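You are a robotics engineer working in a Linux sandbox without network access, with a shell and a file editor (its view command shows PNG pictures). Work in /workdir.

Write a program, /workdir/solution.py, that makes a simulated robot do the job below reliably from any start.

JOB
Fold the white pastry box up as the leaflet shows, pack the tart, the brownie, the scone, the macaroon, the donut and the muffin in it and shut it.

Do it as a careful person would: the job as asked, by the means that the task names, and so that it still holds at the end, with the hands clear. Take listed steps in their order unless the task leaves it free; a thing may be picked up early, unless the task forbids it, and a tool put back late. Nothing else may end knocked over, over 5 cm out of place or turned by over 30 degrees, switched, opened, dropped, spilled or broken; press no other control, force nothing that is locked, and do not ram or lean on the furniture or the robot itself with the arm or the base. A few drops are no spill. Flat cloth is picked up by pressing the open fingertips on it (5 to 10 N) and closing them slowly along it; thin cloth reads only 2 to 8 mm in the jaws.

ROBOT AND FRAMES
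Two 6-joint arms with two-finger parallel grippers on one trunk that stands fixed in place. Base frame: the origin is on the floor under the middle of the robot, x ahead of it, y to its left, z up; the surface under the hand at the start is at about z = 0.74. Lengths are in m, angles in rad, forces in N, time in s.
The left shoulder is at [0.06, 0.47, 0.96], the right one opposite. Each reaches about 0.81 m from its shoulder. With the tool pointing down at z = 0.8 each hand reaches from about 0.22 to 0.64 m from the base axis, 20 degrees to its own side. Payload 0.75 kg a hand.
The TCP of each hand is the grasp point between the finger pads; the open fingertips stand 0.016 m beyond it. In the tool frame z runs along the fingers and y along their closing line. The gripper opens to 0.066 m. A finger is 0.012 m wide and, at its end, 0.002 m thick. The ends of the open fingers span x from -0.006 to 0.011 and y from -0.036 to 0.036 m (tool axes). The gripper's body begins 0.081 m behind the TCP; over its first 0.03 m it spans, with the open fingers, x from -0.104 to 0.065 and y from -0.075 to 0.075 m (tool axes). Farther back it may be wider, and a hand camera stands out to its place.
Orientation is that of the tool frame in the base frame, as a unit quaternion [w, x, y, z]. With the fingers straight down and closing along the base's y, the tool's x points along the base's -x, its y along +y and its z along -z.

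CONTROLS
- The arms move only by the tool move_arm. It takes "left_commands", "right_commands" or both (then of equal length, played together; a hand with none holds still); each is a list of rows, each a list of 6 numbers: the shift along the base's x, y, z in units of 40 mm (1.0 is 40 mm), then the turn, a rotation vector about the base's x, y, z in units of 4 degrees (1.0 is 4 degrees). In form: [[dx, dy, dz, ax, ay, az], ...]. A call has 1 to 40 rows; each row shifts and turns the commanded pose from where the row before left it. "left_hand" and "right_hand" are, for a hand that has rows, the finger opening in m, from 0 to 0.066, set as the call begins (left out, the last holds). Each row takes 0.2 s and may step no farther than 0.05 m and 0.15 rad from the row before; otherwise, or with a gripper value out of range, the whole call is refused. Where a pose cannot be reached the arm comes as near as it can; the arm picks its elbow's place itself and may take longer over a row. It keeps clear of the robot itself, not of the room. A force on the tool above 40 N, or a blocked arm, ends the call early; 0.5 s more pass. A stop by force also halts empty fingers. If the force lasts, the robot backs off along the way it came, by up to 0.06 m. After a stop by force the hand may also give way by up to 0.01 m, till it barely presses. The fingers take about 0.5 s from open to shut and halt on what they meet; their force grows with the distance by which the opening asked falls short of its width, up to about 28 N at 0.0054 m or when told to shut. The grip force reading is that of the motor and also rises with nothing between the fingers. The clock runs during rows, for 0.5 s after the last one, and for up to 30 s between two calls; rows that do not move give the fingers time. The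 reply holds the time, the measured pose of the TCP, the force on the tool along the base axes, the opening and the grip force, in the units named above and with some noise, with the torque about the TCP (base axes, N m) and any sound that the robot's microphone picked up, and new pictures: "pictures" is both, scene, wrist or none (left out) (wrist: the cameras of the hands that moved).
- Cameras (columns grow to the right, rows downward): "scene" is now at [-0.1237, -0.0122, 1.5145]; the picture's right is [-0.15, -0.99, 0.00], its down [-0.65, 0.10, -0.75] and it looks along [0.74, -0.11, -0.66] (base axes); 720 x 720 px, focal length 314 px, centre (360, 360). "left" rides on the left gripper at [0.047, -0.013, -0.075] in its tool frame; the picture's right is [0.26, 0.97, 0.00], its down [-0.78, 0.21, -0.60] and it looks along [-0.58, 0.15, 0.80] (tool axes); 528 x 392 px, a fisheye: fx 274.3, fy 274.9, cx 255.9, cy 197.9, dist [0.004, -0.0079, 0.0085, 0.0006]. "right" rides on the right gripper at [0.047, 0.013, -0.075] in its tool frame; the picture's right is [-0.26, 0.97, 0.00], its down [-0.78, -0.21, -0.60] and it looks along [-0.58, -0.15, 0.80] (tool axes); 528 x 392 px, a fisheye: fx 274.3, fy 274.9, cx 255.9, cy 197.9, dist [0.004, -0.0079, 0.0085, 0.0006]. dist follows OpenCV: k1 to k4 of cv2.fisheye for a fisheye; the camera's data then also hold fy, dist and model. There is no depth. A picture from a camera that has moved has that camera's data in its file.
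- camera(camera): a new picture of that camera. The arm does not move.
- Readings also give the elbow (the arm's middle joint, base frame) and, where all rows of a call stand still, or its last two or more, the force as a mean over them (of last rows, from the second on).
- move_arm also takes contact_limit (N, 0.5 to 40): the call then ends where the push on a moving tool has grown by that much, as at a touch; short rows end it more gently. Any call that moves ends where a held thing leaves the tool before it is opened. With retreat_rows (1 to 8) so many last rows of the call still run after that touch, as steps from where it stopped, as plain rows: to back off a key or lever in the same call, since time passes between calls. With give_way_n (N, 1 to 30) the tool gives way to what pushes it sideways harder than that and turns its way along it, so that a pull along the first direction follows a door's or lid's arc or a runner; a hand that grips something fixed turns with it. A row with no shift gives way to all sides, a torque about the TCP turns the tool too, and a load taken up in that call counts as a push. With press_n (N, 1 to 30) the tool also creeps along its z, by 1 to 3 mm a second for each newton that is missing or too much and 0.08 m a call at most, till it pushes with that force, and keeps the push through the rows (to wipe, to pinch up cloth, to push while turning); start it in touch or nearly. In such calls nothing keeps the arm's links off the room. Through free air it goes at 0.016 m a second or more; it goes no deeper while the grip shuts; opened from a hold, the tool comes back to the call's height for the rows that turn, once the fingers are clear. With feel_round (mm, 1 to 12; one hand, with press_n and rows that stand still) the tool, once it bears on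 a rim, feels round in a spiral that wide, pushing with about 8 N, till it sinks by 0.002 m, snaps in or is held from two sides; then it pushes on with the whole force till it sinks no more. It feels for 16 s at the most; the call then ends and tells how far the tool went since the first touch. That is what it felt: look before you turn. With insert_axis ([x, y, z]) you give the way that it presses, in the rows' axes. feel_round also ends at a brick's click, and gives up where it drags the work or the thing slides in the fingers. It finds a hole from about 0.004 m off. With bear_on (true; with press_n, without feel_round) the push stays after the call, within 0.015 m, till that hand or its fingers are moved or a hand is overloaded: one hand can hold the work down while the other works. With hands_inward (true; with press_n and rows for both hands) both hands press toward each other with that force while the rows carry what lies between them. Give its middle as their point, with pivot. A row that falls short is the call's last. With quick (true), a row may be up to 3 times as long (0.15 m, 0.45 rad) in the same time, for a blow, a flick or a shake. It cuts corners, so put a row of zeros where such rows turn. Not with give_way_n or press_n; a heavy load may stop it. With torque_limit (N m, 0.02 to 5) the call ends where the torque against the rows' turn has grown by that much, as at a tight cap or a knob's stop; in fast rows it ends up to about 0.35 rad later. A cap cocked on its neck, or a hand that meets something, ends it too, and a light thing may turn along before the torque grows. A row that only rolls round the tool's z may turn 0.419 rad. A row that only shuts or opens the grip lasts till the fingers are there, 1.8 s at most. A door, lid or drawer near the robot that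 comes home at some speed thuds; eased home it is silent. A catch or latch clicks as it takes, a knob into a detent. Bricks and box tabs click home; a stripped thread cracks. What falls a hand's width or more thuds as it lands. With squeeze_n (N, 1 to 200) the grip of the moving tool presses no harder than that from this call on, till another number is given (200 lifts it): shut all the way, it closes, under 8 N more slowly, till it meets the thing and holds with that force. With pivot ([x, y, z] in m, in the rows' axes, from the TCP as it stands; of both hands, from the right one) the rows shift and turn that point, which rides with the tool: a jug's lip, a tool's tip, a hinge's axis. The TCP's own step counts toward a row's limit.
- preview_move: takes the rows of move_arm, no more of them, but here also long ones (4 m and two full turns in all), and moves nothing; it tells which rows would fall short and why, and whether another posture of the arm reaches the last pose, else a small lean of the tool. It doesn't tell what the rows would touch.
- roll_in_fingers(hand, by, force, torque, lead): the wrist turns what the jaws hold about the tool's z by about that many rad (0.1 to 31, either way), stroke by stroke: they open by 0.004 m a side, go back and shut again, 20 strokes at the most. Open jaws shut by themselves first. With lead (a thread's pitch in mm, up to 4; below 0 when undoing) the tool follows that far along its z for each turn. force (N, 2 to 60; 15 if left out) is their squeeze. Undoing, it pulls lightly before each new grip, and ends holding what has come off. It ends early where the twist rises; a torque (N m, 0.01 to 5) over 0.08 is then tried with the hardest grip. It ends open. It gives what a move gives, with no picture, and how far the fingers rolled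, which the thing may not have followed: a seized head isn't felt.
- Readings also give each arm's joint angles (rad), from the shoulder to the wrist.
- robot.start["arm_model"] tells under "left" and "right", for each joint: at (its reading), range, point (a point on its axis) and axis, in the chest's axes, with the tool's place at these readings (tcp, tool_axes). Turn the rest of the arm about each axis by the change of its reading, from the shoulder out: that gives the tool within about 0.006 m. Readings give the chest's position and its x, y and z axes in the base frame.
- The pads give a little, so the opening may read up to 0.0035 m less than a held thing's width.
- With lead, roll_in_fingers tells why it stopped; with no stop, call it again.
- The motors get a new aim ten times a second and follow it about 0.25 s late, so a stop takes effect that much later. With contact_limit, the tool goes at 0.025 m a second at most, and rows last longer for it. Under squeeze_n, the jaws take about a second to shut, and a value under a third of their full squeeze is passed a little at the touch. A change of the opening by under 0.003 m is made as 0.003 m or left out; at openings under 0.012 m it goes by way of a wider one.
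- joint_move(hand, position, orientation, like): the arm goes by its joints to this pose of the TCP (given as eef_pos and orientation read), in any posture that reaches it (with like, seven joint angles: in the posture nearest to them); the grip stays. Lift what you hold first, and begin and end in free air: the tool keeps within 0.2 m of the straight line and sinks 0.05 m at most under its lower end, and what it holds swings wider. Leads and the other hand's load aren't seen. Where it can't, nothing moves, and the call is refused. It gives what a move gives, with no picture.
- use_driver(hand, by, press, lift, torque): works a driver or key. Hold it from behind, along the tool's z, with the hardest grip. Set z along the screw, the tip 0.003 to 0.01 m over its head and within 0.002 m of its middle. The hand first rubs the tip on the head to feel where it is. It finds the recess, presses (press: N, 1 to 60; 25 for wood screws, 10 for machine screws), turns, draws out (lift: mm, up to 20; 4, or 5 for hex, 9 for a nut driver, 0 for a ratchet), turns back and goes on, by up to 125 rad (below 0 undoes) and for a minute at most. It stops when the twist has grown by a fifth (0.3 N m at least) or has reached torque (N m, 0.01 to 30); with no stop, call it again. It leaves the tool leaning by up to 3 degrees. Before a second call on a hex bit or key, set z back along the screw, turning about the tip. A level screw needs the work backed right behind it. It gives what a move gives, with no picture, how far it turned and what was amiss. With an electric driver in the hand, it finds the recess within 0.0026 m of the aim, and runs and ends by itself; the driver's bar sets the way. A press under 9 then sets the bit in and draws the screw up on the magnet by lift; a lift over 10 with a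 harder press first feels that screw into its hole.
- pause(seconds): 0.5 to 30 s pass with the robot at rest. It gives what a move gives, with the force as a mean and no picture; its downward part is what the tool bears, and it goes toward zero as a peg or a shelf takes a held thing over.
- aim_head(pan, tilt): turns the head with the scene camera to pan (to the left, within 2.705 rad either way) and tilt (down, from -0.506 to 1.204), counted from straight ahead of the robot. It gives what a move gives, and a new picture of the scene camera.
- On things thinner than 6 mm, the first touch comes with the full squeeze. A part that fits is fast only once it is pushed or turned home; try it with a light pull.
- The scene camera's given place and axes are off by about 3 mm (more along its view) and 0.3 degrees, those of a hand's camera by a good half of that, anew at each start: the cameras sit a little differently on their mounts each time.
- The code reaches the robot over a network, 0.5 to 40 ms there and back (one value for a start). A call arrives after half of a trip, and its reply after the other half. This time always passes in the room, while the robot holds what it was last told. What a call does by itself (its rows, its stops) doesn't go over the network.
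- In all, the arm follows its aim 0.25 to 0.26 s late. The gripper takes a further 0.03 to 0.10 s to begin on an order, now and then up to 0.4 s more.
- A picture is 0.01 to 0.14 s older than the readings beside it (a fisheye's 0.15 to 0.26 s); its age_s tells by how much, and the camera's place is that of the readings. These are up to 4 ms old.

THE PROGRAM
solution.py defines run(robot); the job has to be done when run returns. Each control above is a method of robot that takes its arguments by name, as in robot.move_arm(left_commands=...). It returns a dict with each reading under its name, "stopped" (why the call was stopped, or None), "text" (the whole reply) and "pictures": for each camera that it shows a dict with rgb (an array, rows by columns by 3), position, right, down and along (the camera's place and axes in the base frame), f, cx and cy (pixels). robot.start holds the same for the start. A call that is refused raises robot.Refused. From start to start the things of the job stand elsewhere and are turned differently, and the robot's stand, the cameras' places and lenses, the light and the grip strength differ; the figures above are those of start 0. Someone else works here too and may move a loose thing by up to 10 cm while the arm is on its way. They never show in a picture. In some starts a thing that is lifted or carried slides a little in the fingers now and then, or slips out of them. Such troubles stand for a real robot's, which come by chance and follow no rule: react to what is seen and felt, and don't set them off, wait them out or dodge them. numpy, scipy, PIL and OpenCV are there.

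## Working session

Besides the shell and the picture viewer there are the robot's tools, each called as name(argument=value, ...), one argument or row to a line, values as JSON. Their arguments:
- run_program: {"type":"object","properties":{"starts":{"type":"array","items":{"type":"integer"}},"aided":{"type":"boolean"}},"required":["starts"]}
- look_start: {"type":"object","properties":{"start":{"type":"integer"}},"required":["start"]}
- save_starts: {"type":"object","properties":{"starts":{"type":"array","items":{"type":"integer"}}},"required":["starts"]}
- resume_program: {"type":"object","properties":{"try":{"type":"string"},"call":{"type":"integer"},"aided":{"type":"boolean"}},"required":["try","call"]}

Start 0 reads:
time_s: 0.0
left_eef_pos: [0.2868, 0.0447, 1.0651]
left_orientation: [-0.003, 0.0, 1.0, 0.005]
left_ft_force: [-0.2, -0.8, -0.3]
left_torque: [-0.02, 0.01, -0.03]
left_grip_width: 0.0659
left_finger_force: 0.2
left_joint angles: [1.08, 0.482, 0.0, 0.866, 0.0, 1.806, 1.08]
left_elbow: [0.1499, 0.3009, 1.1979]
right_eef_pos: [0.3484, -0.2767, 1.0018]
right_orientation: [-0.004, -0.001, 1.0, -0.003]
right_ft_force: [-0.3, 0.0, -0.3]
right_torque: [-0.01, 0.03, -0.01]
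right_grip_width: 0.0659
right_finger_force: 0.3
right_joint angles: [0.59, -0.014, 0.0, 1.784, 0.0, 1.382, 0.588]
right_elbow: [0.1059, -0.4391, 1.261]
chest position: [-0.0001, -0.0001, 0.9599]
chest axes: [[1.0, 0.0, 0.0], [0.0, 1.0, 0.0], [0.0, 0.0, 1.0]]
head pan, tilt: [-0.147, 0.719]
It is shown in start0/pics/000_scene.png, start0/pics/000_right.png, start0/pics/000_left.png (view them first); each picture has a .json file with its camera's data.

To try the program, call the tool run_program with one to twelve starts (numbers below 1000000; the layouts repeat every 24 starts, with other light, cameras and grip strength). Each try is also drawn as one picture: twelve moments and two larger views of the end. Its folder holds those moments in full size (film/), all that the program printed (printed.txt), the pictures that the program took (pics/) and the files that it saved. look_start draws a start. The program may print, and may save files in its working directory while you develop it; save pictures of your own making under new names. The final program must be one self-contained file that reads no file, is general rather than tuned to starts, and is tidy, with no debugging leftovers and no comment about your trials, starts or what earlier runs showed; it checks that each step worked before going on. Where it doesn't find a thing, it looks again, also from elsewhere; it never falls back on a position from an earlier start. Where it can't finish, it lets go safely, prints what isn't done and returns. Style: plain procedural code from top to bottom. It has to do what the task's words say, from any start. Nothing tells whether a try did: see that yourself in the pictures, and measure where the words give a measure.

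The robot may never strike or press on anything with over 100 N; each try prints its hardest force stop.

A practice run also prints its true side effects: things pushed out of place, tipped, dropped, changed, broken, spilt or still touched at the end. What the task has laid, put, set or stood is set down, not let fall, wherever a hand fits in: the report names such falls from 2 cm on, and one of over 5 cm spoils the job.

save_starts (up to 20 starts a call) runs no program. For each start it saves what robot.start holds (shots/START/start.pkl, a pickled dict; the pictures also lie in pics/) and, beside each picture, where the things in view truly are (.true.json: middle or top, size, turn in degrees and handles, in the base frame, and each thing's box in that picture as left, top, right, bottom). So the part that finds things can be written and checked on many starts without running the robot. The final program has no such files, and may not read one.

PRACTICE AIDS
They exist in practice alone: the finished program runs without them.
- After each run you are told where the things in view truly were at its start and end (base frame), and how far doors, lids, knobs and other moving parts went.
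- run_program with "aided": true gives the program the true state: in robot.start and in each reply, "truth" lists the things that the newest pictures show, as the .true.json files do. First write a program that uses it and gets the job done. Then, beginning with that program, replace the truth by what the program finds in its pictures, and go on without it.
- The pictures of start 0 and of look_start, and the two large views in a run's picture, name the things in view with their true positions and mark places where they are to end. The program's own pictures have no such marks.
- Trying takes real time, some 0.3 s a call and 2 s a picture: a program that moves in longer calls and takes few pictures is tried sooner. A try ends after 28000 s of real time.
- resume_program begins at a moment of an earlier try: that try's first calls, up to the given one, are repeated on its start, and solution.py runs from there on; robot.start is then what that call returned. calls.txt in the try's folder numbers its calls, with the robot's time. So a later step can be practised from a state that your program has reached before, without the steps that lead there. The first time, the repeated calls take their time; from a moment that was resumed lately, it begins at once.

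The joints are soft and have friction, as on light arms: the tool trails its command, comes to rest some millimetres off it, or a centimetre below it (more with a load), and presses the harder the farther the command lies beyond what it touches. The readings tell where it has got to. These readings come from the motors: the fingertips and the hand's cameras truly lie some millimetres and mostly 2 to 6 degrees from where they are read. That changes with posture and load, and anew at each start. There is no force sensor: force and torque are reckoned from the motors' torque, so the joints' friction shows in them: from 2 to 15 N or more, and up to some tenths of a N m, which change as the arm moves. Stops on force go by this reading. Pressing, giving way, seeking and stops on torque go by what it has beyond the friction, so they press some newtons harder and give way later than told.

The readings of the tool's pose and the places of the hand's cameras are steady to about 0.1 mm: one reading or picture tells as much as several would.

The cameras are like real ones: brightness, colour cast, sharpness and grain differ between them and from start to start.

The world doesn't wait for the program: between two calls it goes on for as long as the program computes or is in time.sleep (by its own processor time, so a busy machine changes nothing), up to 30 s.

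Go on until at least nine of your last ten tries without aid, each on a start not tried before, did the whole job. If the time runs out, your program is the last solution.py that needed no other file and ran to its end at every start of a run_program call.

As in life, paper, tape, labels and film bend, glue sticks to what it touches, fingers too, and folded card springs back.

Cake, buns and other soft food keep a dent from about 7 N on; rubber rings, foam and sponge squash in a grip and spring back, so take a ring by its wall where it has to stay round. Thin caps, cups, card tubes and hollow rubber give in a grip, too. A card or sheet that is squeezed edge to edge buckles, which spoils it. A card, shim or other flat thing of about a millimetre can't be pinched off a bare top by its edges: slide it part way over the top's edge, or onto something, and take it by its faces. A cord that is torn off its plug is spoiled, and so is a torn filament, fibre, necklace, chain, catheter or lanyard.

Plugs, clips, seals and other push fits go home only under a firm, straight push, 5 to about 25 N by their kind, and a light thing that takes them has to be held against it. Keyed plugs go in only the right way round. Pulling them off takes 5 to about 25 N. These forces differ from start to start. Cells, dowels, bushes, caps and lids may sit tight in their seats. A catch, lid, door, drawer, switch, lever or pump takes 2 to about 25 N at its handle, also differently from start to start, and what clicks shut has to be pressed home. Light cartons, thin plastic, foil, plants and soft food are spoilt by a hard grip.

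```bash
cd /workdir; ls -laR . | head -60; cat start0/pics/*.json; nproc; free -g; python3 -V
```

```text
.:
total 16
drwxr-xr-x  4 agent agent 4096 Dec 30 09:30 .
drwxr-xr-x 22 root  root  4096 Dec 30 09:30 ..
drwxr-xr-x  2 agent agent 4096 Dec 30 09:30 pics
drwxr-xr-x  3 agent agent 4096 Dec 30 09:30 start0

./pics:
total 8
drwxr-xr-x 2 agent agent 4096 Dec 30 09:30 .
drwxr-xr-x 4 agent agent 4096 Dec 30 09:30 ..

./start0:
total 12
drwxr-xr-x 3 agent agent 4096 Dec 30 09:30 .
drwxr-xr-x 4 agent agent 4096 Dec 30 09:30 ..
drwxr-xr-x 2 agent agent 4096 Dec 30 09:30 pics

./start0/pics:
total 1388
drwxr-xr-x 2 agent agent   4096 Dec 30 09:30 .
drwxr-xr-x 3 agent agent   4096 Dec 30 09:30 ..
-rw-r--r-- 1 agent agent    268 Jan  1  1970 000_left.json
-rw-r--r-- 1 agent agent 269092 Jan  1  1970 000_left.png
-rw-r--r-- 1 agent agent    275 Jan  1  1970 000_right.json
-rw-r--r-- 1 agent agent 282757 Jan  1  1970 000_right.png
-rw-r--r-- 1 agent agent    201 Jan  1  1970 000_scene.json
-rw-r--r-- 1 agent agent 842466 Jan  1  1970 000_scene.png
{"position": [0.2399, 0.0326, 1.1406], "right": [-0.2563, 0.9665, 0.0108], "down": [0.7788, 0.2, 0.5945], "along": [0.5725, 0.1608, -0.804], "f": 274.3, "cx": 255.9, "cy": 197.9, "fy": 274.9, "dist": [0.004, -0.0079, 0.0085, 0.0006], "model": "fisheye", "age_s": 0.24}{"position": [0.3017, -0.2638, 1.0768], "right": [0.2548, 0.9669, -0.0084], "down": [0.7808, -0.2006, 0.5918], "along": [0.5705, -0.1573, -0.806], "f": 274.3, "cx": 255.9, "cy": 197.9, "fy": 274.9, "dist": [0.004, -0.0079, 0.0085, 0.0006], "model": "fisheye", "age_s": 0.209}{"position": [-0.1237, -0.0122, 1.5145], "right": [-0.1453, -0.9894, 0.0], "down": [-0.6523, 0.0958, -0.7519], "along": [0.7439, -0.1092, -0.6593], "f": 314.0, "cx": 360.0, "cy": 360.0, "age_s": 0.042}2
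               total        used        free      shared  buff/cache   available
Mem:               3           0           3           0           0           3
Swap:              0           0           0
Python 3.13.15
```

View /workdir/start0/pics/000_scene.png

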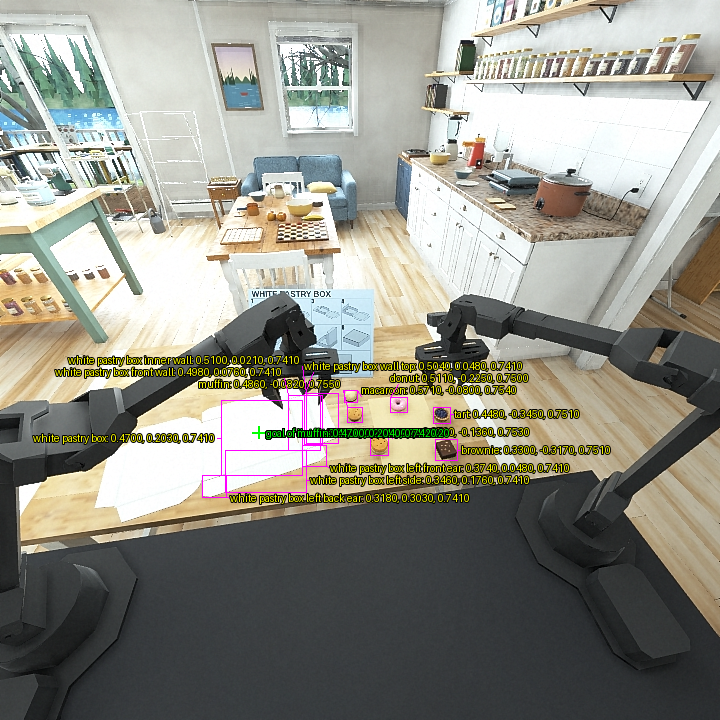

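View /workdir/start0/pics/000_right.png

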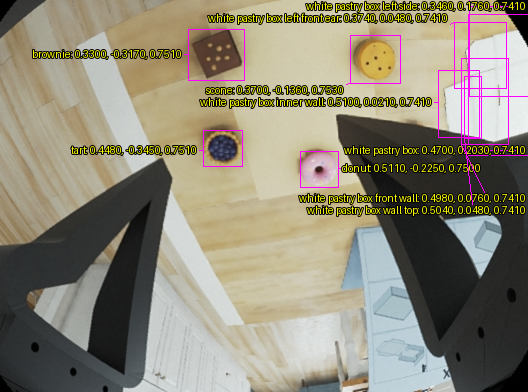

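View /workdir/start0/pics/000_left.png

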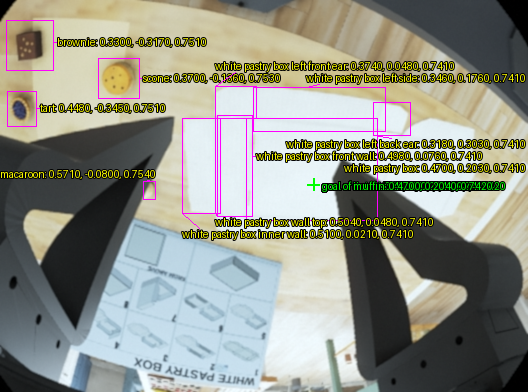

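save_starts(
  starts=[0,1,2,3,4,5,6,7,8,9,10,11,12,13,14,15,16,17,18,19],
)

```text
shots/0: start.pkl, pics/000_scene.true.json, pics/000_right.true.json, pics/000_left.true.json
shots/1: start.pkl, pics/000_scene.true.json, pics/000_right.true.json, pics/000_left.true.json
shots/2: start.pkl, pics/000_scene.true.json, pics/000_right.true.json, pics/000_left.true.json
shots/3: start.pkl, pics/000_scene.true.json, pics/000_right.true.json, pics/000_left.true.json
shots/4: start.pkl, pics/000_scene.true.json, pics/000_right.true.json, pics/000_left.true.json
shots/5: start.pkl, pics/000_scene.true.json, pics/000_right.true.json, pics/000_left.true.json
shots/6: start.pkl, pics/000_scene.true.json, pics/000_right.true.json, pics/000_left.true.json
shots/7: start.pkl, pics/000_scene.true.json, pics/000_right.true.json, pics/000_left.true.json
shots/8: start.pkl, pics/000_scene.true.json, pics/000_right.true.json, pics/000_left.true.json
shots/9: start.pkl, pics/000_scene.true.json, pics/000_right.true.json, pics/000_left.true.json
shots/10: start.pkl, pics/000_scene.true.json, pics/000_right.true.json, pics/000_left.true.json
shots/11: start.pkl, pics/000_scene.true.json, pics/000_right.true.json, pics/000_left.true.json
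shots/12: start.pkl, pics/000_scene.true.json, pics/000_right.true.json, pics/000_left.true.json
shots/13: start.pkl, pics/000_scene.true.json, pics/000_right.true.json, pics/000_left.true.json
shots/14: start.pkl, pics/000_scene.true.json, pics/000_right.true.json, pics/000_left.true.json
shots/15: start.pkl, pics/000_scene.true.json, pics/000_right.true.json, pics/000_left.true.json
shots/16: start.pkl, pics/000_scene.true.json, pics/000_right.true.json, pics/000_left.true.json
shots/17: start.pkl, pics/000_scene.true.json, pics/000_right.true.json, pics/000_left.true.json
shots/18: start.pkl, pics/000_scene.true.json, pics/000_right.true.json, pics/000_left.true.json
shots/19: start.pkl, pics/000_scene.true.json, pics/000_right.true.json, pics/000_left.true.json
```

save_starts(
  starts=[20,21,22,23],
)

```text
shots/20: start.pkl, pics/000_scene.true.json, pics/000_right.true.json, pics/000_left.true.json
shots/21: start.pkl, pics/000_scene.true.json, pics/000_right.true.json, pics/000_left.true.json
shots/22: start.pkl, pics/000_scene.true.json, pics/000_right.true.json, pics/000_left.true.json
shots/23: start.pkl, pics/000_scene.true.json, pics/000_right.true.json, pics/000_left.true.json
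```

```bash
cd /workdir; ls -R shots/0; cat shots/0/pics/000_scene.true.json; echo; python3 -c "
import pickle
d=pickle.load(open('shots/0/start.pkl','rb'))
for k,v in d.items():
    if k=='pictures':
        for c,p in v.items(): print(c,{a:(b if a!='rgb' else b.shape) for a,b in p.items()})
    else: print(k,':',v)
"; pip list 2>/dev/null
```

```text
shots/0:
pics
start.pkl

shots/0/pics:
000_left.json
000_left.png
000_left.true.json
000_right.json
000_right.png
000_right.true.json
000_scene.json
000_scene.png
000_scene.true.json
{"time_s": 0.0, "things": [{"name": "white pastry box", "centre": [0.47, 0.203, 0.741], "size": [0.202, 0.209, 0.002], "yaw": 12.0, "tilt": 0, "foot_top_z": [0.74, 0.742], "box": [221, 400, 302, 475]}, {"name": "tart", "centre": [0.448, -0.345, 0.751], "size": [0.05, 0.049, 0.021], "yaw": -91.0, "tilt": 0, "foot_top_z": [0.74, 0.761], "box": [433, 407, 450, 423]}, {"name": "white pastry box inside", "top": [0.47, 0.204, 0.742], "size": [0.176, 0.176], "yaw": 12.0}, {"name": "brownie", "centre": [0.33, -0.317, 0.751], "size": [0.046, 0.044, 0.022], "yaw": 6.0, "tilt": 0, "foot_top_z": [0.74, 0.761], "box": [435, 439, 457, 460]}, {"name": "scone", "centre": [0.37, -0.136, 0.753], "size": [0.049, 0.048, 0.027], "yaw": -136.0, "tilt": 0, "foot_top_z": [0.74, 0.767], "box": [370, 436, 388, 455]}, {"name": "macaroon", "centre": [0.571, -0.08, 0.754], "size": [0.042, 0.041, 0.028], "yaw": 81.0, "tilt": 0, "foot_top_z": [0.74, 0.768], "box": [344, 390, 357, 402]}, {"name": "donut", "centre": [0.511, -0.225, 0.75], "size": [0.054, 0.051, 0.02], "yaw": -161.0, "tilt": 0, "foot_top_z": [0.74, 0.76], "box": [390, 397, 407, 412]}, {"name": "muffin", "centre": [0.486, -0.082, 0.755], "size": [0.048, 0.046, 0.03], "yaw": -104.0, "tilt": 0, "foot_top_z": [0.74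, 0.77], "box": [347, 407, 362, 422]}, {"name": "white pastry box left front ear", "centre": [0.374, 0.048, 0.741], "handles": [[0.389, 0.028, 0.741]], "moves": "turns", "axis": [-0.98, -0.21, 0.0], "pivot": [0.367, 0.076, 0.741], "now": -0.0, "shut_open": [90.0, 0.0], "box": [302, 445, 326, 466]}, {"name": "white pastry box left side", "centre": [0.346, 0.176, 0.741], "moves": "turns", "axis": [-0.21, 0.98, 0.0], "pivot": [0.371, 0.182, 0.741], "now": 0.0, "shut_open": [90.0, 0.0], "box": [225, 450, 306, 492]}, {"name": "white pastry box front wall", "centre": [0.498, 0.076, 0.741], "moves": "turns", "axis": [-0.98, -0.21, 0.0], "pivot": [0.492, 0.101, 0.741], "now": -0.0, "shut_open": [90.0, 0.0], "box": [288, 395, 320, 450]}, {"name": "white pastry box wall top", "centre": [0.504, 0.048, 0.741], "moves": "turns", "axis": [-0.98, -0.21, 0.0], "pivot": [0.503, 0.05, 0.741], "now": -0.0, "shut_open": [90.0, 0.0], "box": [304, 395, 322, 444]}, {"name": "white pastry box inner wall", "centre": [0.51, 0.021, 0.741], "handles": [[0.513, 0.003, 0.741]], "moves": "turns", "axis": [-0.98, -0.21, 0.0], "pivot": [0.504, 0.046, 0.741], "now": -0.0, "shut_open": [90.0, 0.0], "box": [306, 393, 338, 443]}, {"name": "white pastry box left back ear", "centre": [0.318, 0.303, 0.741], "handles": [[0.324, 0.326, 0.741]], "moves": "turns", "axis": [0.98, 0.21, 0.0], "pivot": [0.324, 0.276, 0.741], "now": 0.0, "shut_open": [90.0, 0.0], "box": [202, 475, 226, 497]}]}
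stopped : None
text : time_s: 0.0
left_eef_pos: [0.2868, 0.0447, 1.0651]
left_orientation: [-0.003, 0.0, 1.0, 0.005]
left_ft_force: [-0.2, -0.8, -0.3]
left_torque: [-0.02, 0.01, -0.03]
left_grip_width: 0.0659
left_finger_force: 0.2
left_joint angles: [1.08, 0.482, 0.0, 0.866, 0.0, 1.806, 1.08]
left_elbow: [0.1499, 0.3009, 1.1979]
right_eef_pos: [0.3484, -0.2767, 1.0018]
right_orientation: [-0.004, -0.001, 1.0, -0.003]
right_ft_force: [-0.3, 0.0, -0.3]
right_torque: [-0.01, 0.03, -0.01]
right_grip_width: 0.0659
right_finger_force: 0.3
right_joint angles: [0.59, -0.014, 0.0, 1.784, 0.0, 1.382, 0.588]
right_elbow: [0.1059, -0.4391, 1.261]
chest position: [-0.0001, -0.0001, 0.9599]
chest axes: [[1.0, 0.0, 0.0], [0.0, 1.0, 0.0], [0.0, 0.0, 1.0]]
head pan, tilt: [-0.147, 0.719]
time_s : 0.0
left_eef_pos : [0.2868, 0.0447, 1.0651]
left_orientation : [-0.003, 0.0, 1.0, 0.005]
left_ft_force : [-0.2, -0.8, -0.3]
left_torque : [-0.02, 0.01, -0.03]
left_grip_width : 0.0659
left_finger_force : 0.2
left_joint angles : [1.08, 0.482, 0.0, 0.866, 0.0, 1.806, 1.08]
left_elbow : [0.1499, 0.3009, 1.1979]
right_eef_pos : [0.3484, -0.2767, 1.0018]
right_orientation : [-0.004, -0.001, 1.0, -0.003]
right_ft_force : [-0.3, 0.0, -0.3]
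right_torque : [-0.01, 0.03, -0.01]
right_grip_width : 0.0659
right_finger_force : 0.3
right_joint angles : [0.59, -0.014, 0.0, 1.784, 0.0, 1.382, 0.588]
right_elbow : [0.1059, -0.4391, 1.261]
chest position : [-0.0001, -0.0001, 0.9599]
chest axes : [[1.0, 0.0, 0.0], [0.0, 1.0, 0.0], [0.0, 0.0, 1.0]]
head pan, tilt : [-0.147, 0.719]
scene {'position': array([-0.1237, -0.0122,  1.5145]), 'right': array([-0.1453, -0.9894,  0.    ]), 'down': array([-0.6523,  0.0958, -0.7519]), 'along': array([ 0.7439, -0.1092, -0.6593]), 'f': 314.0, 'cx': 360.0, 'cy': 360.0, 'age_s': 0.042, 'rgb': (720, 720, 3)}
right {'position': array([ 0.3017, -0.2638,  1.0768]), 'right': array([ 0.2548,  0.9669, -0.0084]), 'down': array([ 0.7808, -0.2006,  0.5918]), 'along': array([ 0.5705, -0.1573, -0.806 ]), 'f': 274.3, 'cx': 255.9, 'cy': 197.9, 'fy': 274.9, 'dist': array([ 0.004 , -0.0079,  0.0085,  0.0006]), 'model': 'fisheye', 'age_s': 0.209, 'rgb': (392, 528, 3)}
left {'position': array([0.2399, 0.0326, 1.1406]), 'right': array([-0.2563,  0.9665,  0.0108]), 'down': array([0.7788, 0.2   , 0.5945]), 'along': array([ 0.5725,  0.1608, -0.804 ]), 'f': 274.3, 'cx': 255.9, 'cy': 197.9, 'fy': 274.9, 'dist': array([ 0.004 , -0.0079,  0.0085,  0.0006]), 'model': 'fisheye', 'age_s': 0.24, 'rgb': (392, 528, 3)}
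arm_model : {'left': {'at': [1.08053, 0.48154, 0.0, 0.86533, 0.00087, 1.80711, 1.08036], 'range': [[-3.05433, 3.05433], [-1.81514, 1.22173], [0.0, 0.0], [0.03491, 3.10669], [-3.05433, 3.05433], [-1.8326, 2.19911], [-3.05433, 3.05433]], 'point': [[0.06, 0.47, -0.0481], [0.06, 0.47, 0.0], [0.06, 0.47, 0.0], [0.1503, 0.3009, 0.2383], [0.2421, 0.1288, 0.2827], [0.288, 0.0428, 0.305], [0.2873, 0.0439, 0.2002]], 'axis': [[0.0, 0.0, -1.0], [0.8822, 0.4708, 0.0], [0.0, 0.0, 0.0], [0.8822, 0.4708, 0.0], [-0.4591, 0.8602, -0.2222], [0.8823, 0.4707, -0.0008], [0.0065, -0.0105, 0.9999]], 'slides': [False, False, False, False, False, False, False], 'tcp': [0.2868, 0.0449, 0.1052], 'tool_axes': [[-1.0, -0.0005, 0.0057], [-0.0005, 0.9999, 0.0105], [-0.0057, 0.0105, -0.9999]]}, 'right': {'at': [0.59062, -0.01396, 0.0, 1.78355, 0.0, 1.38282, 0.58835], 'range': [[-3.05433, 3.05433], [-1.81514, 1.22173], [0.0, 0.0], [0.03491, 3.10669], [-3.05433, 3.05433], [-1.8326, 2.19911], [-3.05433, 3.05433]], 'point': [[0.06, -0.47, -0.048], [0.06, -0.47, 0.0], [0.06, -0.47, 0.0], [0.106, -0.4392, 0.3008], [0.2688, -0.33, 0.2613], [0.3502, -0.2754, 0.2416], [0.3493, -0.2761, 0.1368]], 'axis': [[0.0, 0.0, 1.0], [-0.5568, 0.8306, 0.0], [0.0, 0.0, 0.0], [-0.5568, 0.8306, 0.0], [0.8143, 0.5459, -0.1975], [-0.5568, 0.8306, 0.0001], [-0.009, -0.0059, -0.9999]], 'slides': [False, False, False, False, False, False, False], 'tcp': [0.3485, -0.2766, 0.0418], 'tool_axes': [[-1.0, -0.0014, 0.0082], [-0.0014, 1.0, -0.0059], [-0.0082, -0.0059, -0.9999]]}}
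```

View /workdir/shots/0/pics/000_scene.png

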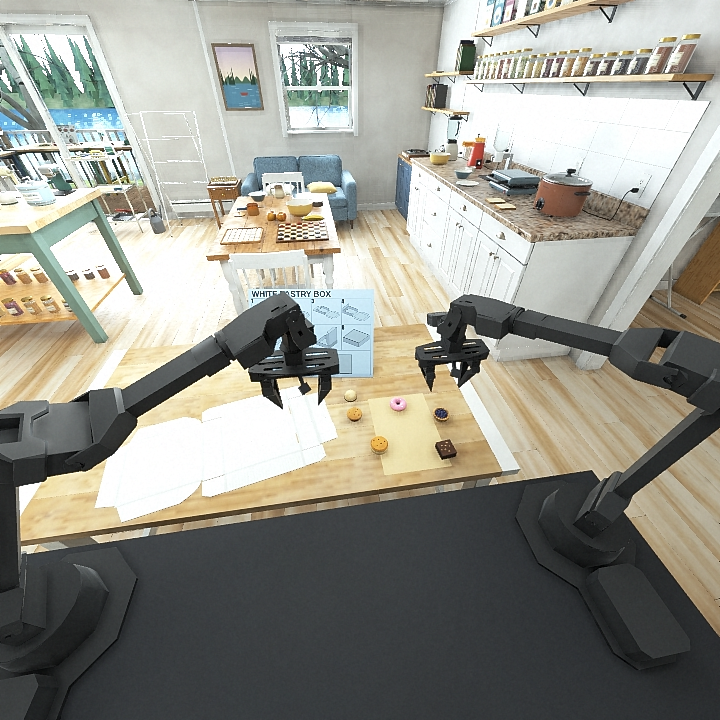

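```bash
cd /workdir; cat > montage.py <<'E'
import sys
from PIL import Image
def mont(files,out,cols,crop=None,scale=1):
    ims=[Image.open(f).convert('RGB') for f in files]
    if crop: ims=[i.crop(crop) for i in ims]
    ims=[i.resize((int(i.width*scale),int(i.height*scale)),Image.LANCZOS) for i in ims]
    w=max(i.width for i in ims);h=max(i.height for i in ims)
    rows=(len(ims)+cols-1)//cols
    M=Image.new('RGB',(w*cols,h*rows))
    for k,i in enumerate(ims): M.paste(i,((k%cols)*w,(k//cols)*h))
    M.save(out)
E
python3 -c "
from montage import *
mont([f'shots/{i}/pics/000_scene.png' for i in range(12)],'pics/m1.png',3,(0,250,720,600),0.9)
mont([f'shots/{i}/pics/000_scene.png' for i in range(12,24)],'pics/m2.png',3,(0,250,720,600),0.9)
"
python3 - <<'E'
import json,pickle,glob
for s in range(24):
    T={}
    for f in glob.glob(f'/workdir/shots/{s}/pics/*.true.json'):
        for t in json.load(open(f))['things']: T[t['name']]=t
    b=T.get('white pastry box')
    d=pickle.load(open(f'/workdir/shots/{s}/start.pkl','rb'))
    print(s,b and (b['centre'],b['size'],b['yaw']),T.get('white pastry box inside',{}).get('size'),d['head pan, tilt'],d['pictures']['scene']['f'], d['pictures']['scene']['position'])
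    print('    ',[(n,t['centre'][:2],t['size']) for n,t in T.items() if 'pastry box' not in n])
    print('    ',[n.replace('white pastry box','') for n in T if 'pastry box' in n])
E
```

```text
0 ([0.47, 0.203, 0.741], [0.202, 0.209, 0.002], 12.0) [0.176, 0.176] [-0.147, 0.719] 314.0 [-0.1237 -0.0122  1.5145]
     [('tart', [0.448, -0.345], [0.05, 0.049, 0.021]), ('brownie', [0.33, -0.317], [0.046, 0.044, 0.022]), ('scone', [0.37, -0.136], [0.049, 0.048, 0.027]), ('macaroon', [0.571, -0.08], [0.042, 0.041, 0.028]), ('donut', [0.511, -0.225], [0.054, 0.051, 0.02]), ('muffin', [0.486, -0.082], [0.048, 0.046, 0.03])]
     ['', ' inside', ' left front ear', ' left side', ' front wall', ' wall top', ' inner wall', ' left back ear']
1 ([0.389, 0.153, 0.741], [0.202, 0.209, 0.002], -1.0) [0.176, 0.176] [-0.101, 0.955] 274.2 [-0.1349 -0.0073  1.4961]
     [('tart', [0.364, -0.335], [0.05, 0.049, 0.021]), ('brownie', [0.437, -0.236], [0.046, 0.044, 0.022]), ('scone', [0.372, -0.115], [0.049, 0.048, 0.027]), ('macaroon', [0.519, -0.281], [0.042, 0.041, 0.028]), ('donut', [0.53, -0.145], [0.054, 0.051, 0.02]), ('muffin', [0.644, -0.179], [0.048, 0.046, 0.03])]
     ['', ' inside', ' front wall', ' wall top', ' inner wall', ' left front ear', ' left side', ' right front ear', ' right side', ' back wall']
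2 ([0.336, 0.24, 0.741], [0.202, 0.209, 0.002], 37.0) [0.176, 0.176] [0.106, 0.909] 285.9 [-0.1324  0.0079  1.4992]
     [('tart', [0.441, -0.132], [0.05, 0.049, 0.021]), ('brownie', [0.544, -0.086], [0.046, 0.044, 0.022]), ('scone', [0.387, -0.049], [0.049, 0.048, 0.027]), ('macaroon', [0.527, -0.202], [0.042, 0.041, 0.028]), ('donut', [0.477, 0.006], [0.054, 0.051, 0.02]), ('muffin', [0.611, 0.139], [0.048, 0.046, 0.03])]
     ['', ' inside', ' front wall', ' wall top', ' inner wall', ' left front ear', ' left side', ' right front ear', ' right side', ' back wall']
3 ([0.394, 0.226, 0.741], [0.202, 0.209, 0.002], -14.0) [0.176, 0.176] [-0.157, 0.986] 281.2 [-0.1374 -0.011   1.4937]
     [('tart', [0.508, -0.334], [0.05, 0.049, 0.021]), ('brownie', [0.551, -0.239], [0.046, 0.044, 0.022]), ('scone', [0.362, -0.361], [0.049, 0.048, 0.027]), ('macaroon', [0.407, -0.111], [0.042, 0.041, 0.028]), ('donut', [0.318, -0.099], [0.054, 0.051, 0.02]), ('muffin', [0.536, -0.063], [0.048, 0.046, 0.03])]
     ['', ' inside', ' wall top', ' front wall', ' inner wall', ' left front ear', ' right front ear', ' left side', ' right side', ' back wall']
4 ([0.429, 0.092, 0.741], [0.202, 0.209, 0.002], 12.0) [0.176, 0.176] [-0.326, 1.035] 281.2 [-0.1431 -0.0217  1.4904]
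     [('tart', [0.271, -0.248], [0.05, 0.049, 0.021]), ('brownie', [0.589, -0.189], [0.046, 0.044, 0.022]), ('scone', [0.312, -0.168], [0.049, 0.048, 0.027]), ('macaroon', [0.545, -0.302], [0.042, 0.041, 0.028]), ('donut', [0.438, -0.232], [0.054, 0.051, 0.02]), ('muffin', [0.416, -0.403], [0.048, 0.046, 0.03])]
     ['', ' inside', ' left side', ' left front ear', ' inner wall', ' wall top', ' front wall', ' left back ear', ' back wall', ' right side']
5 ([0.415, 0.226, 0.741], [0.202, 0.209, 0.002], -4.0) [0.176, 0.176] [0.082, 1.096] 273.8 [-0.1438  0.0051  1.4864]
     [('tart', [0.314, -0.241], [0.05, 0.049, 0.021]), ('brownie', [0.333, -0.323], [0.046, 0.044, 0.022]), ('scone', [0.337, -0.135], [0.049, 0.048, 0.027]), ('macaroon', [0.547, -0.065], [0.042, 0.041, 0.028]), ('donut', [0.428, -0.306], [0.054, 0.051, 0.02]), ('muffin', [0.493, -0.182], [0.048, 0.046, 0.03])]
     ['', ' inside', ' left front ear', ' front wall', ' wall top', ' inner wall', ' left side', ' right front ear', ' right side', ' left back ear']
6 ([0.446, 0.142, 0.741], [0.202, 0.209, 0.002], 20.0) [0.176, 0.176] [-0.061, 0.972] 346.2 [-0.1358 -0.0044  1.4947]
     [('tart', [0.335, -0.115], [0.05, 0.049, 0.021]), ('brownie', [0.39, -0.241], [0.046, 0.044, 0.022]), ('scone', [0.474, -0.177], [0.049, 0.048, 0.027]), ('macaroon', [0.359, -0.37], [0.042, 0.041, 0.028]), ('donut', [0.586, -0.162], [0.054, 0.051, 0.02]), ('muffin', [0.57, -0.259], [0.048, 0.046, 0.03])]
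     ['', ' inside', ' left side', ' left front ear', ' front wall', ' wall top', ' left back ear', ' inner wall', ' back wall', ' right side']
7 ([0.426, 0.095, 0.741], [0.202, 0.209, 0.002], -5.0) [0.176, 0.176] [-0.157, 0.77] 313.7 [-0.126  -0.0128  1.5104]
     [('tart', [0.454, -0.398], [0.05, 0.049, 0.021]), ('brownie', [0.325, -0.221], [0.046, 0.044, 0.022]), ('scone', [0.457, -0.19], [0.049, 0.048, 0.027]), ('macaroon', [0.295, -0.107], [0.042, 0.041, 0.028]), ('donut', [0.595, -0.226], [0.054, 0.051, 0.02]), ('muffin', [0.516, -0.289], [0.048, 0.046, 0.03])]
     ['', ' inside', ' left side', ' left front ear', ' front wall', ' wall top', ' inner wall', ' left back ear', ' back wall', ' right side']
8 ([0.292, 0.146, 0.741], [0.202, 0.209, 0.002], 32.0) [0.176, 0.176] [0.058, 1.073] 368.1 [-0.1422  0.0038  1.4878]
     [('tart', [0.456, -0.108], [0.05, 0.049, 0.021]), ('brownie', [0.565, -0.022], [0.046, 0.044, 0.022]), ('scone', [0.344, -0.062], [0.049, 0.048, 0.027]), ('macaroon', [0.602, -0.099], [0.042, 0.041, 0.028]), ('donut', [0.552, -0.203], [0.054, 0.051, 0.02]), ('muffin', [0.611, 0.093], [0.048, 0.046, 0.03])]
     ['', ' inside', ' front wall', ' right side', ' wall top', ' right front ear', ' left side', ' inner wall', ' back wall', ' left front ear']
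9 ([0.385, 0.083, 0.741], [0.202, 0.209, 0.002], -27.0) [0.176, 0.176] [-0.052, 1.035] 317.2 [-0.1397 -0.0035  1.4904]
     [('tart', [0.336, -0.369], [0.05, 0.049, 0.021]), ('brownie', [0.33, -0.232], [0.046, 0.044, 0.022]), ('scone', [0.515, -0.143], [0.049, 0.048, 0.027]), ('macaroon', [0.526, -0.283], [0.042, 0.041, 0.028]), ('donut', [0.253, -0.143], [0.054, 0.051, 0.02]), ('muffin', [0.406, -0.201], [0.048, 0.046, 0.03])]
     ['', ' inside', ' front wall', ' wall top', ' left front ear', ' inner wall', ' left side', ' right front ear', ' right side', ' back wall']
10 ([0.393, 0.232, 0.741], [0.202, 0.209, 0.002], 11.0) [0.176, 0.176] [0.208, 0.784] 299.6 [-0.1274  0.0166  1.5091]
     [('tart', [0.338, -0.126], [0.05, 0.049, 0.021]), ('brownie', [0.611, -0.121], [0.046, 0.044, 0.022]), ('scone', [0.419, -0.11], [0.049, 0.048, 0.027]), ('macaroon', [0.42, -0.256], [0.042, 0.041, 0.028]), ('donut', [0.581, -0.037], [0.054, 0.051, 0.02]), ('muffin', [0.562, -0.25], [0.048, 0.046, 0.03])]
     ['', ' inside', ' left front ear', ' left side', ' front wall', ' wall top', ' inner wall', ' left back ear', ' right front ear', ' back wall']
11 ([0.371, 0.166, 0.741], [0.202, 0.209, 0.002], 2.0) [0.176, 0.176] [0.077, 0.911] 319.5 [-0.1323  0.0058  1.4992]
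     [('tart', [0.305, -0.152], [0.05, 0.049, 0.021]), ('brownie', [0.306, -0.302], [0.046, 0.044, 0.022]), ('scone', [0.434, -0.127], [0.049, 0.048, 0.027]), ('macaroon', [0.574, -0.22], [0.042, 0.041, 0.028]), ('donut', [0.496, -0.349], [0.054, 0.051, 0.02]), ('muffin', [0.416, -0.292], [0.048, 0.046, 0.03])]
     ['', ' inside', ' front wall', ' wall top', ' inner wall', ' left front ear', ' right front ear', ' left side', ' right side', ' back wall']
12 ([0.385, 0.108, 0.741], [0.202, 0.209, 0.002], 6.0) [0.176, 0.176] [-0.19, 0.894] 317.7 [-0.1326 -0.0145  1.5005]
     [('tart', [0.449, -0.213], [0.05, 0.049, 0.021]), ('brownie', [0.35, -0.273], [0.046, 0.044, 0.022]), ('scone', [0.33, -0.176], [0.049, 0.048, 0.027]), ('macaroon', [0.448, -0.315], [0.042, 0.041, 0.028]), ('donut', [0.551, -0.125], [0.054, 0.051, 0.02]), ('muffin', [0.638, -0.287], [0.048, 0.046, 0.03])]
     ['', ' inside', ' front wall', ' wall top', ' left front ear', ' left side', ' inner wall', ' right front ear', ' right side', ' back wall']
13 ([0.409, 0.182, 0.741], [0.202, 0.209, 0.002], -9.0) [0.176, 0.176] [-0.028, 0.972] 292.5 [-0.1357 -0.0019  1.4947]
     [('tart', [0.361, -0.079], [0.05, 0.049, 0.021]), ('brownie', [0.377, -0.167], [0.046, 0.044, 0.022]), ('scone', [0.374, -0.247], [0.049, 0.048, 0.027]), ('macaroon', [0.478, -0.13], [0.042, 0.041, 0.028]), ('donut', [0.528, -0.052], [0.054, 0.051, 0.02]), ('muffin', [0.551, -0.244], [0.048, 0.046, 0.03])]
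     ['', ' inside', ' front wall', ' wall top', ' left front ear', ' inner wall', ' left side', ' right front ear', ' right side', ' back wall']
14 ([0.391, 0.209, 0.741], [0.202, 0.209, 0.002], 13.0) [0.176, 0.176] [0.106, 0.923] 344.1 [-0.1332  0.0078  1.4983]
     [('tart', [0.326, -0.099], [0.05, 0.049, 0.021]), ('brownie', [0.357, -0.256], [0.046, 0.044, 0.022]), ('scone', [0.413, -0.18], [0.049, 0.048, 0.027]), ('macaroon', [0.241, -0.154], [0.042, 0.041, 0.028]), ('donut', [0.552, -0.085], [0.054, 0.051, 0.02]), ('muffin', [0.487, -0.334], [0.048, 0.046, 0.03])]
     ['', ' inside', ' front wall', ' wall top', ' inner wall', ' left side', ' left front ear', ' right side', ' right front ear', ' back wall']
15 ([0.287, 0.179, 0.741], [0.202, 0.209, 0.002], 38.0) [0.176, 0.176] [0.199, 0.871] 282.4 [-0.1315  0.0152  1.5022]
     [('tart', [0.351, -0.129], [0.05, 0.049, 0.021]), ('brownie', [0.585, -0.055], [0.046, 0.044, 0.022]), ('scone', [0.5, -0.107], [0.049, 0.048, 0.027]), ('macaroon', [0.578, 0.156], [0.042, 0.041, 0.028]), ('donut', [0.546, 0.032], [0.054, 0.051, 0.02]), ('muffin', [0.627, -0.18], [0.048, 0.046, 0.03])]
     ['', ' inside', ' left front ear', ' inner wall', ' wall top', ' front wall', ' left side', ' back wall', ' right side', ' right front ear']
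16 ([0.429, 0.152, 0.741], [0.202, 0.209, 0.002], -30.0) [0.176, 0.176] [-0.086, 0.929] 336.1 [-0.1334 -0.0064  1.4978]
     [('tart', [0.343, -0.139], [0.05, 0.049, 0.021]), ('brownie', [0.416, -0.041], [0.046, 0.044, 0.022]), ('scone', [0.603, -0.246], [0.049, 0.048, 0.027]), ('macaroon', [0.383, -0.274], [0.042, 0.041, 0.028]), ('donut', [0.525, -0.055], [0.054, 0.051, 0.02]), ('muffin', [0.513, -0.145], [0.048, 0.046, 0.03])]
     ['', ' inside', ' front wall', ' wall top', ' inner wall', ' left front ear', ' right front ear', ' left side', ' right side', ' back wall']
17 ([0.455, 0.141, 0.741], [0.202, 0.209, 0.002], -6.0) [0.176, 0.176] [-0.065, 0.96] 291.4 [-0.135  -0.0046  1.4956]
     [('tart', [0.391, -0.256], [0.05, 0.049, 0.021]), ('brownie', [0.478, -0.201], [0.046, 0.044, 0.022]), ('scone', [0.339, -0.128], [0.049, 0.048, 0.027]), ('macaroon', [0.626, -0.21], [0.042, 0.041, 0.028]), ('donut', [0.517, -0.118], [0.054, 0.051, 0.02]), ('muffin', [0.422, -0.117], [0.048, 0.046, 0.03])]
     ['', ' inside', ' left side', ' left front ear', ' front wall', ' wall top', ' inner wall', ' left back ear', ' back wall', ' right front ear']
18 ([0.449, 0.155, 0.741], [0.202, 0.209, 0.002], -1.0) [0.176, 0.176] [-0.086, 0.77] 308.2 [-0.1252 -0.007   1.5104]
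     [('tart', [0.446, -0.146], [0.05, 0.049, 0.021]), ('brownie', [0.551, -0.204], [0.046, 0.044, 0.022]), ('scone', [0.407, -0.273], [0.049, 0.048, 0.027]), ('macaroon', [0.35, -0.109], [0.042, 0.041, 0.028]), ('donut', [0.545, -0.098], [0.054, 0.051, 0.02]), ('muffin', [0.433, -0.065], [0.048, 0.046, 0.03])]
     ['', ' inside', ' front wall', ' left side', ' left front ear', ' wall top', ' inner wall', ' right side', ' back wall', ' right front ear']
19 ([0.378, 0.148, 0.741], [0.202, 0.209, 0.002], 0.0) [0.176, 0.176] [-0.079, 0.894] 340.5 [-0.1313 -0.0059  1.5005]
     [('tart', [0.468, -0.141], [0.05, 0.049, 0.021]), ('brownie', [0.304, -0.187], [0.046, 0.044, 0.022]), ('scone', [0.32, -0.27], [0.049, 0.048, 0.027]), ('macaroon', [0.553, -0.273], [0.042, 0.041, 0.028]), ('donut', [0.451, -0.225], [0.054, 0.051, 0.02]), ('muffin', [0.389, -0.138], [0.048, 0.046, 0.03])]
     ['', ' inside', ' front wall', ' wall top', ' inner wall', ' left front ear', ' left side', ' right front ear', ' right side', ' back wall']
20 ([0.451, 0.16, 0.741], [0.202, 0.209, 0.002], -18.0) [0.176, 0.176] [-0.084, 1.037] 307.1 [-0.14   -0.0056  1.4902]
     [('tart', [0.514, -0.302], [0.05, 0.049, 0.021]), ('brownie', [0.345, -0.276], [0.046, 0.044, 0.022]), ('scone', [0.316, -0.12], [0.049, 0.048, 0.027]), ('macaroon', [0.317, -0.37], [0.042, 0.041, 0.028]), ('donut', [0.469, -0.112], [0.054, 0.051, 0.02]), ('muffin', [0.55, -0.178], [0.048, 0.046, 0.03])]
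     ['', ' inside', ' left front ear', ' front wall', ' wall top', ' left side', ' inner wall', ' right front ear', ' right side', ' left back ear']
21 ([0.404, 0.092, 0.741], [0.202, 0.209, 0.002], 13.0) [0.176, 0.176] [-0.182, 0.829] 371.9 [-0.129  -0.0143  1.5056]
     [('tart', [0.465, -0.299], [0.05, 0.049, 0.021]), ('brownie', [0.458, -0.187], [0.046, 0.044, 0.022]), ('scone', [0.662, -0.278], [0.049, 0.048, 0.027]), ('macaroon', [0.308, -0.159], [0.042, 0.041, 0.028]), ('donut', [0.548, -0.248], [0.054, 0.051, 0.02]), ('muffin', [0.337, -0.235], [0.048, 0.046, 0.03])]
     ['', ' inside', ' left side', ' front wall', ' left front ear', ' back wall', ' left back ear', ' wall top', ' inner wall', ' right side']
22 ([0.497, 0.199, 0.741], [0.202, 0.209, 0.002], -19.0) [0.176, 0.176] [0.019, 0.813] 319.8 [-1.2710e-01  1.5000e-03  1.5068e+00]
     [('tart', [0.394, -0.056], [0.05, 0.049, 0.021]), ('brownie', [0.458, -0.349], [0.046, 0.044, 0.022]), ('scone', [0.365, -0.15], [0.049, 0.048, 0.027]), ('macaroon', [0.669, -0.24], [0.042, 0.041, 0.028]), ('donut', [0.618, -0.108], [0.054, 0.051, 0.02]), ('muffin', [0.531, -0.097], [0.048, 0.046, 0.03])]
     ['', ' inside', ' left front ear', ' wall top', ' front wall', ' inner wall', ' left side', ' right front ear', ' left back ear', ' right side']
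23 ([0.297, 0.2, 0.741], [0.202, 0.209, 0.002], 73.0) [0.176, 0.176] [0.063, 0.883] 281.0 [-0.1307  0.0048  1.5013]
     [('tart', [0.651, -0.207], [0.05, 0.049, 0.021]), ('brownie', [0.547, -0.079], [0.046, 0.044, 0.022]), ('scone', [0.601, 0.059], [0.049, 0.048, 0.027]), ('macaroon', [0.468, -0.039], [0.042, 0.041, 0.028]), ('donut', [0.679, 0.144], [0.054, 0.051, 0.02]), ('muffin', [0.517, 0.035], [0.048, 0.046, 0.03]), ('leaflet', [0.498, 0.472], [0.42, 0.193, 0.265])]
     ['', ' inside', ' front wall', ' right front ear', ' wall top', ' right side', ' inner wall', ' left front ear', ' left side']
```

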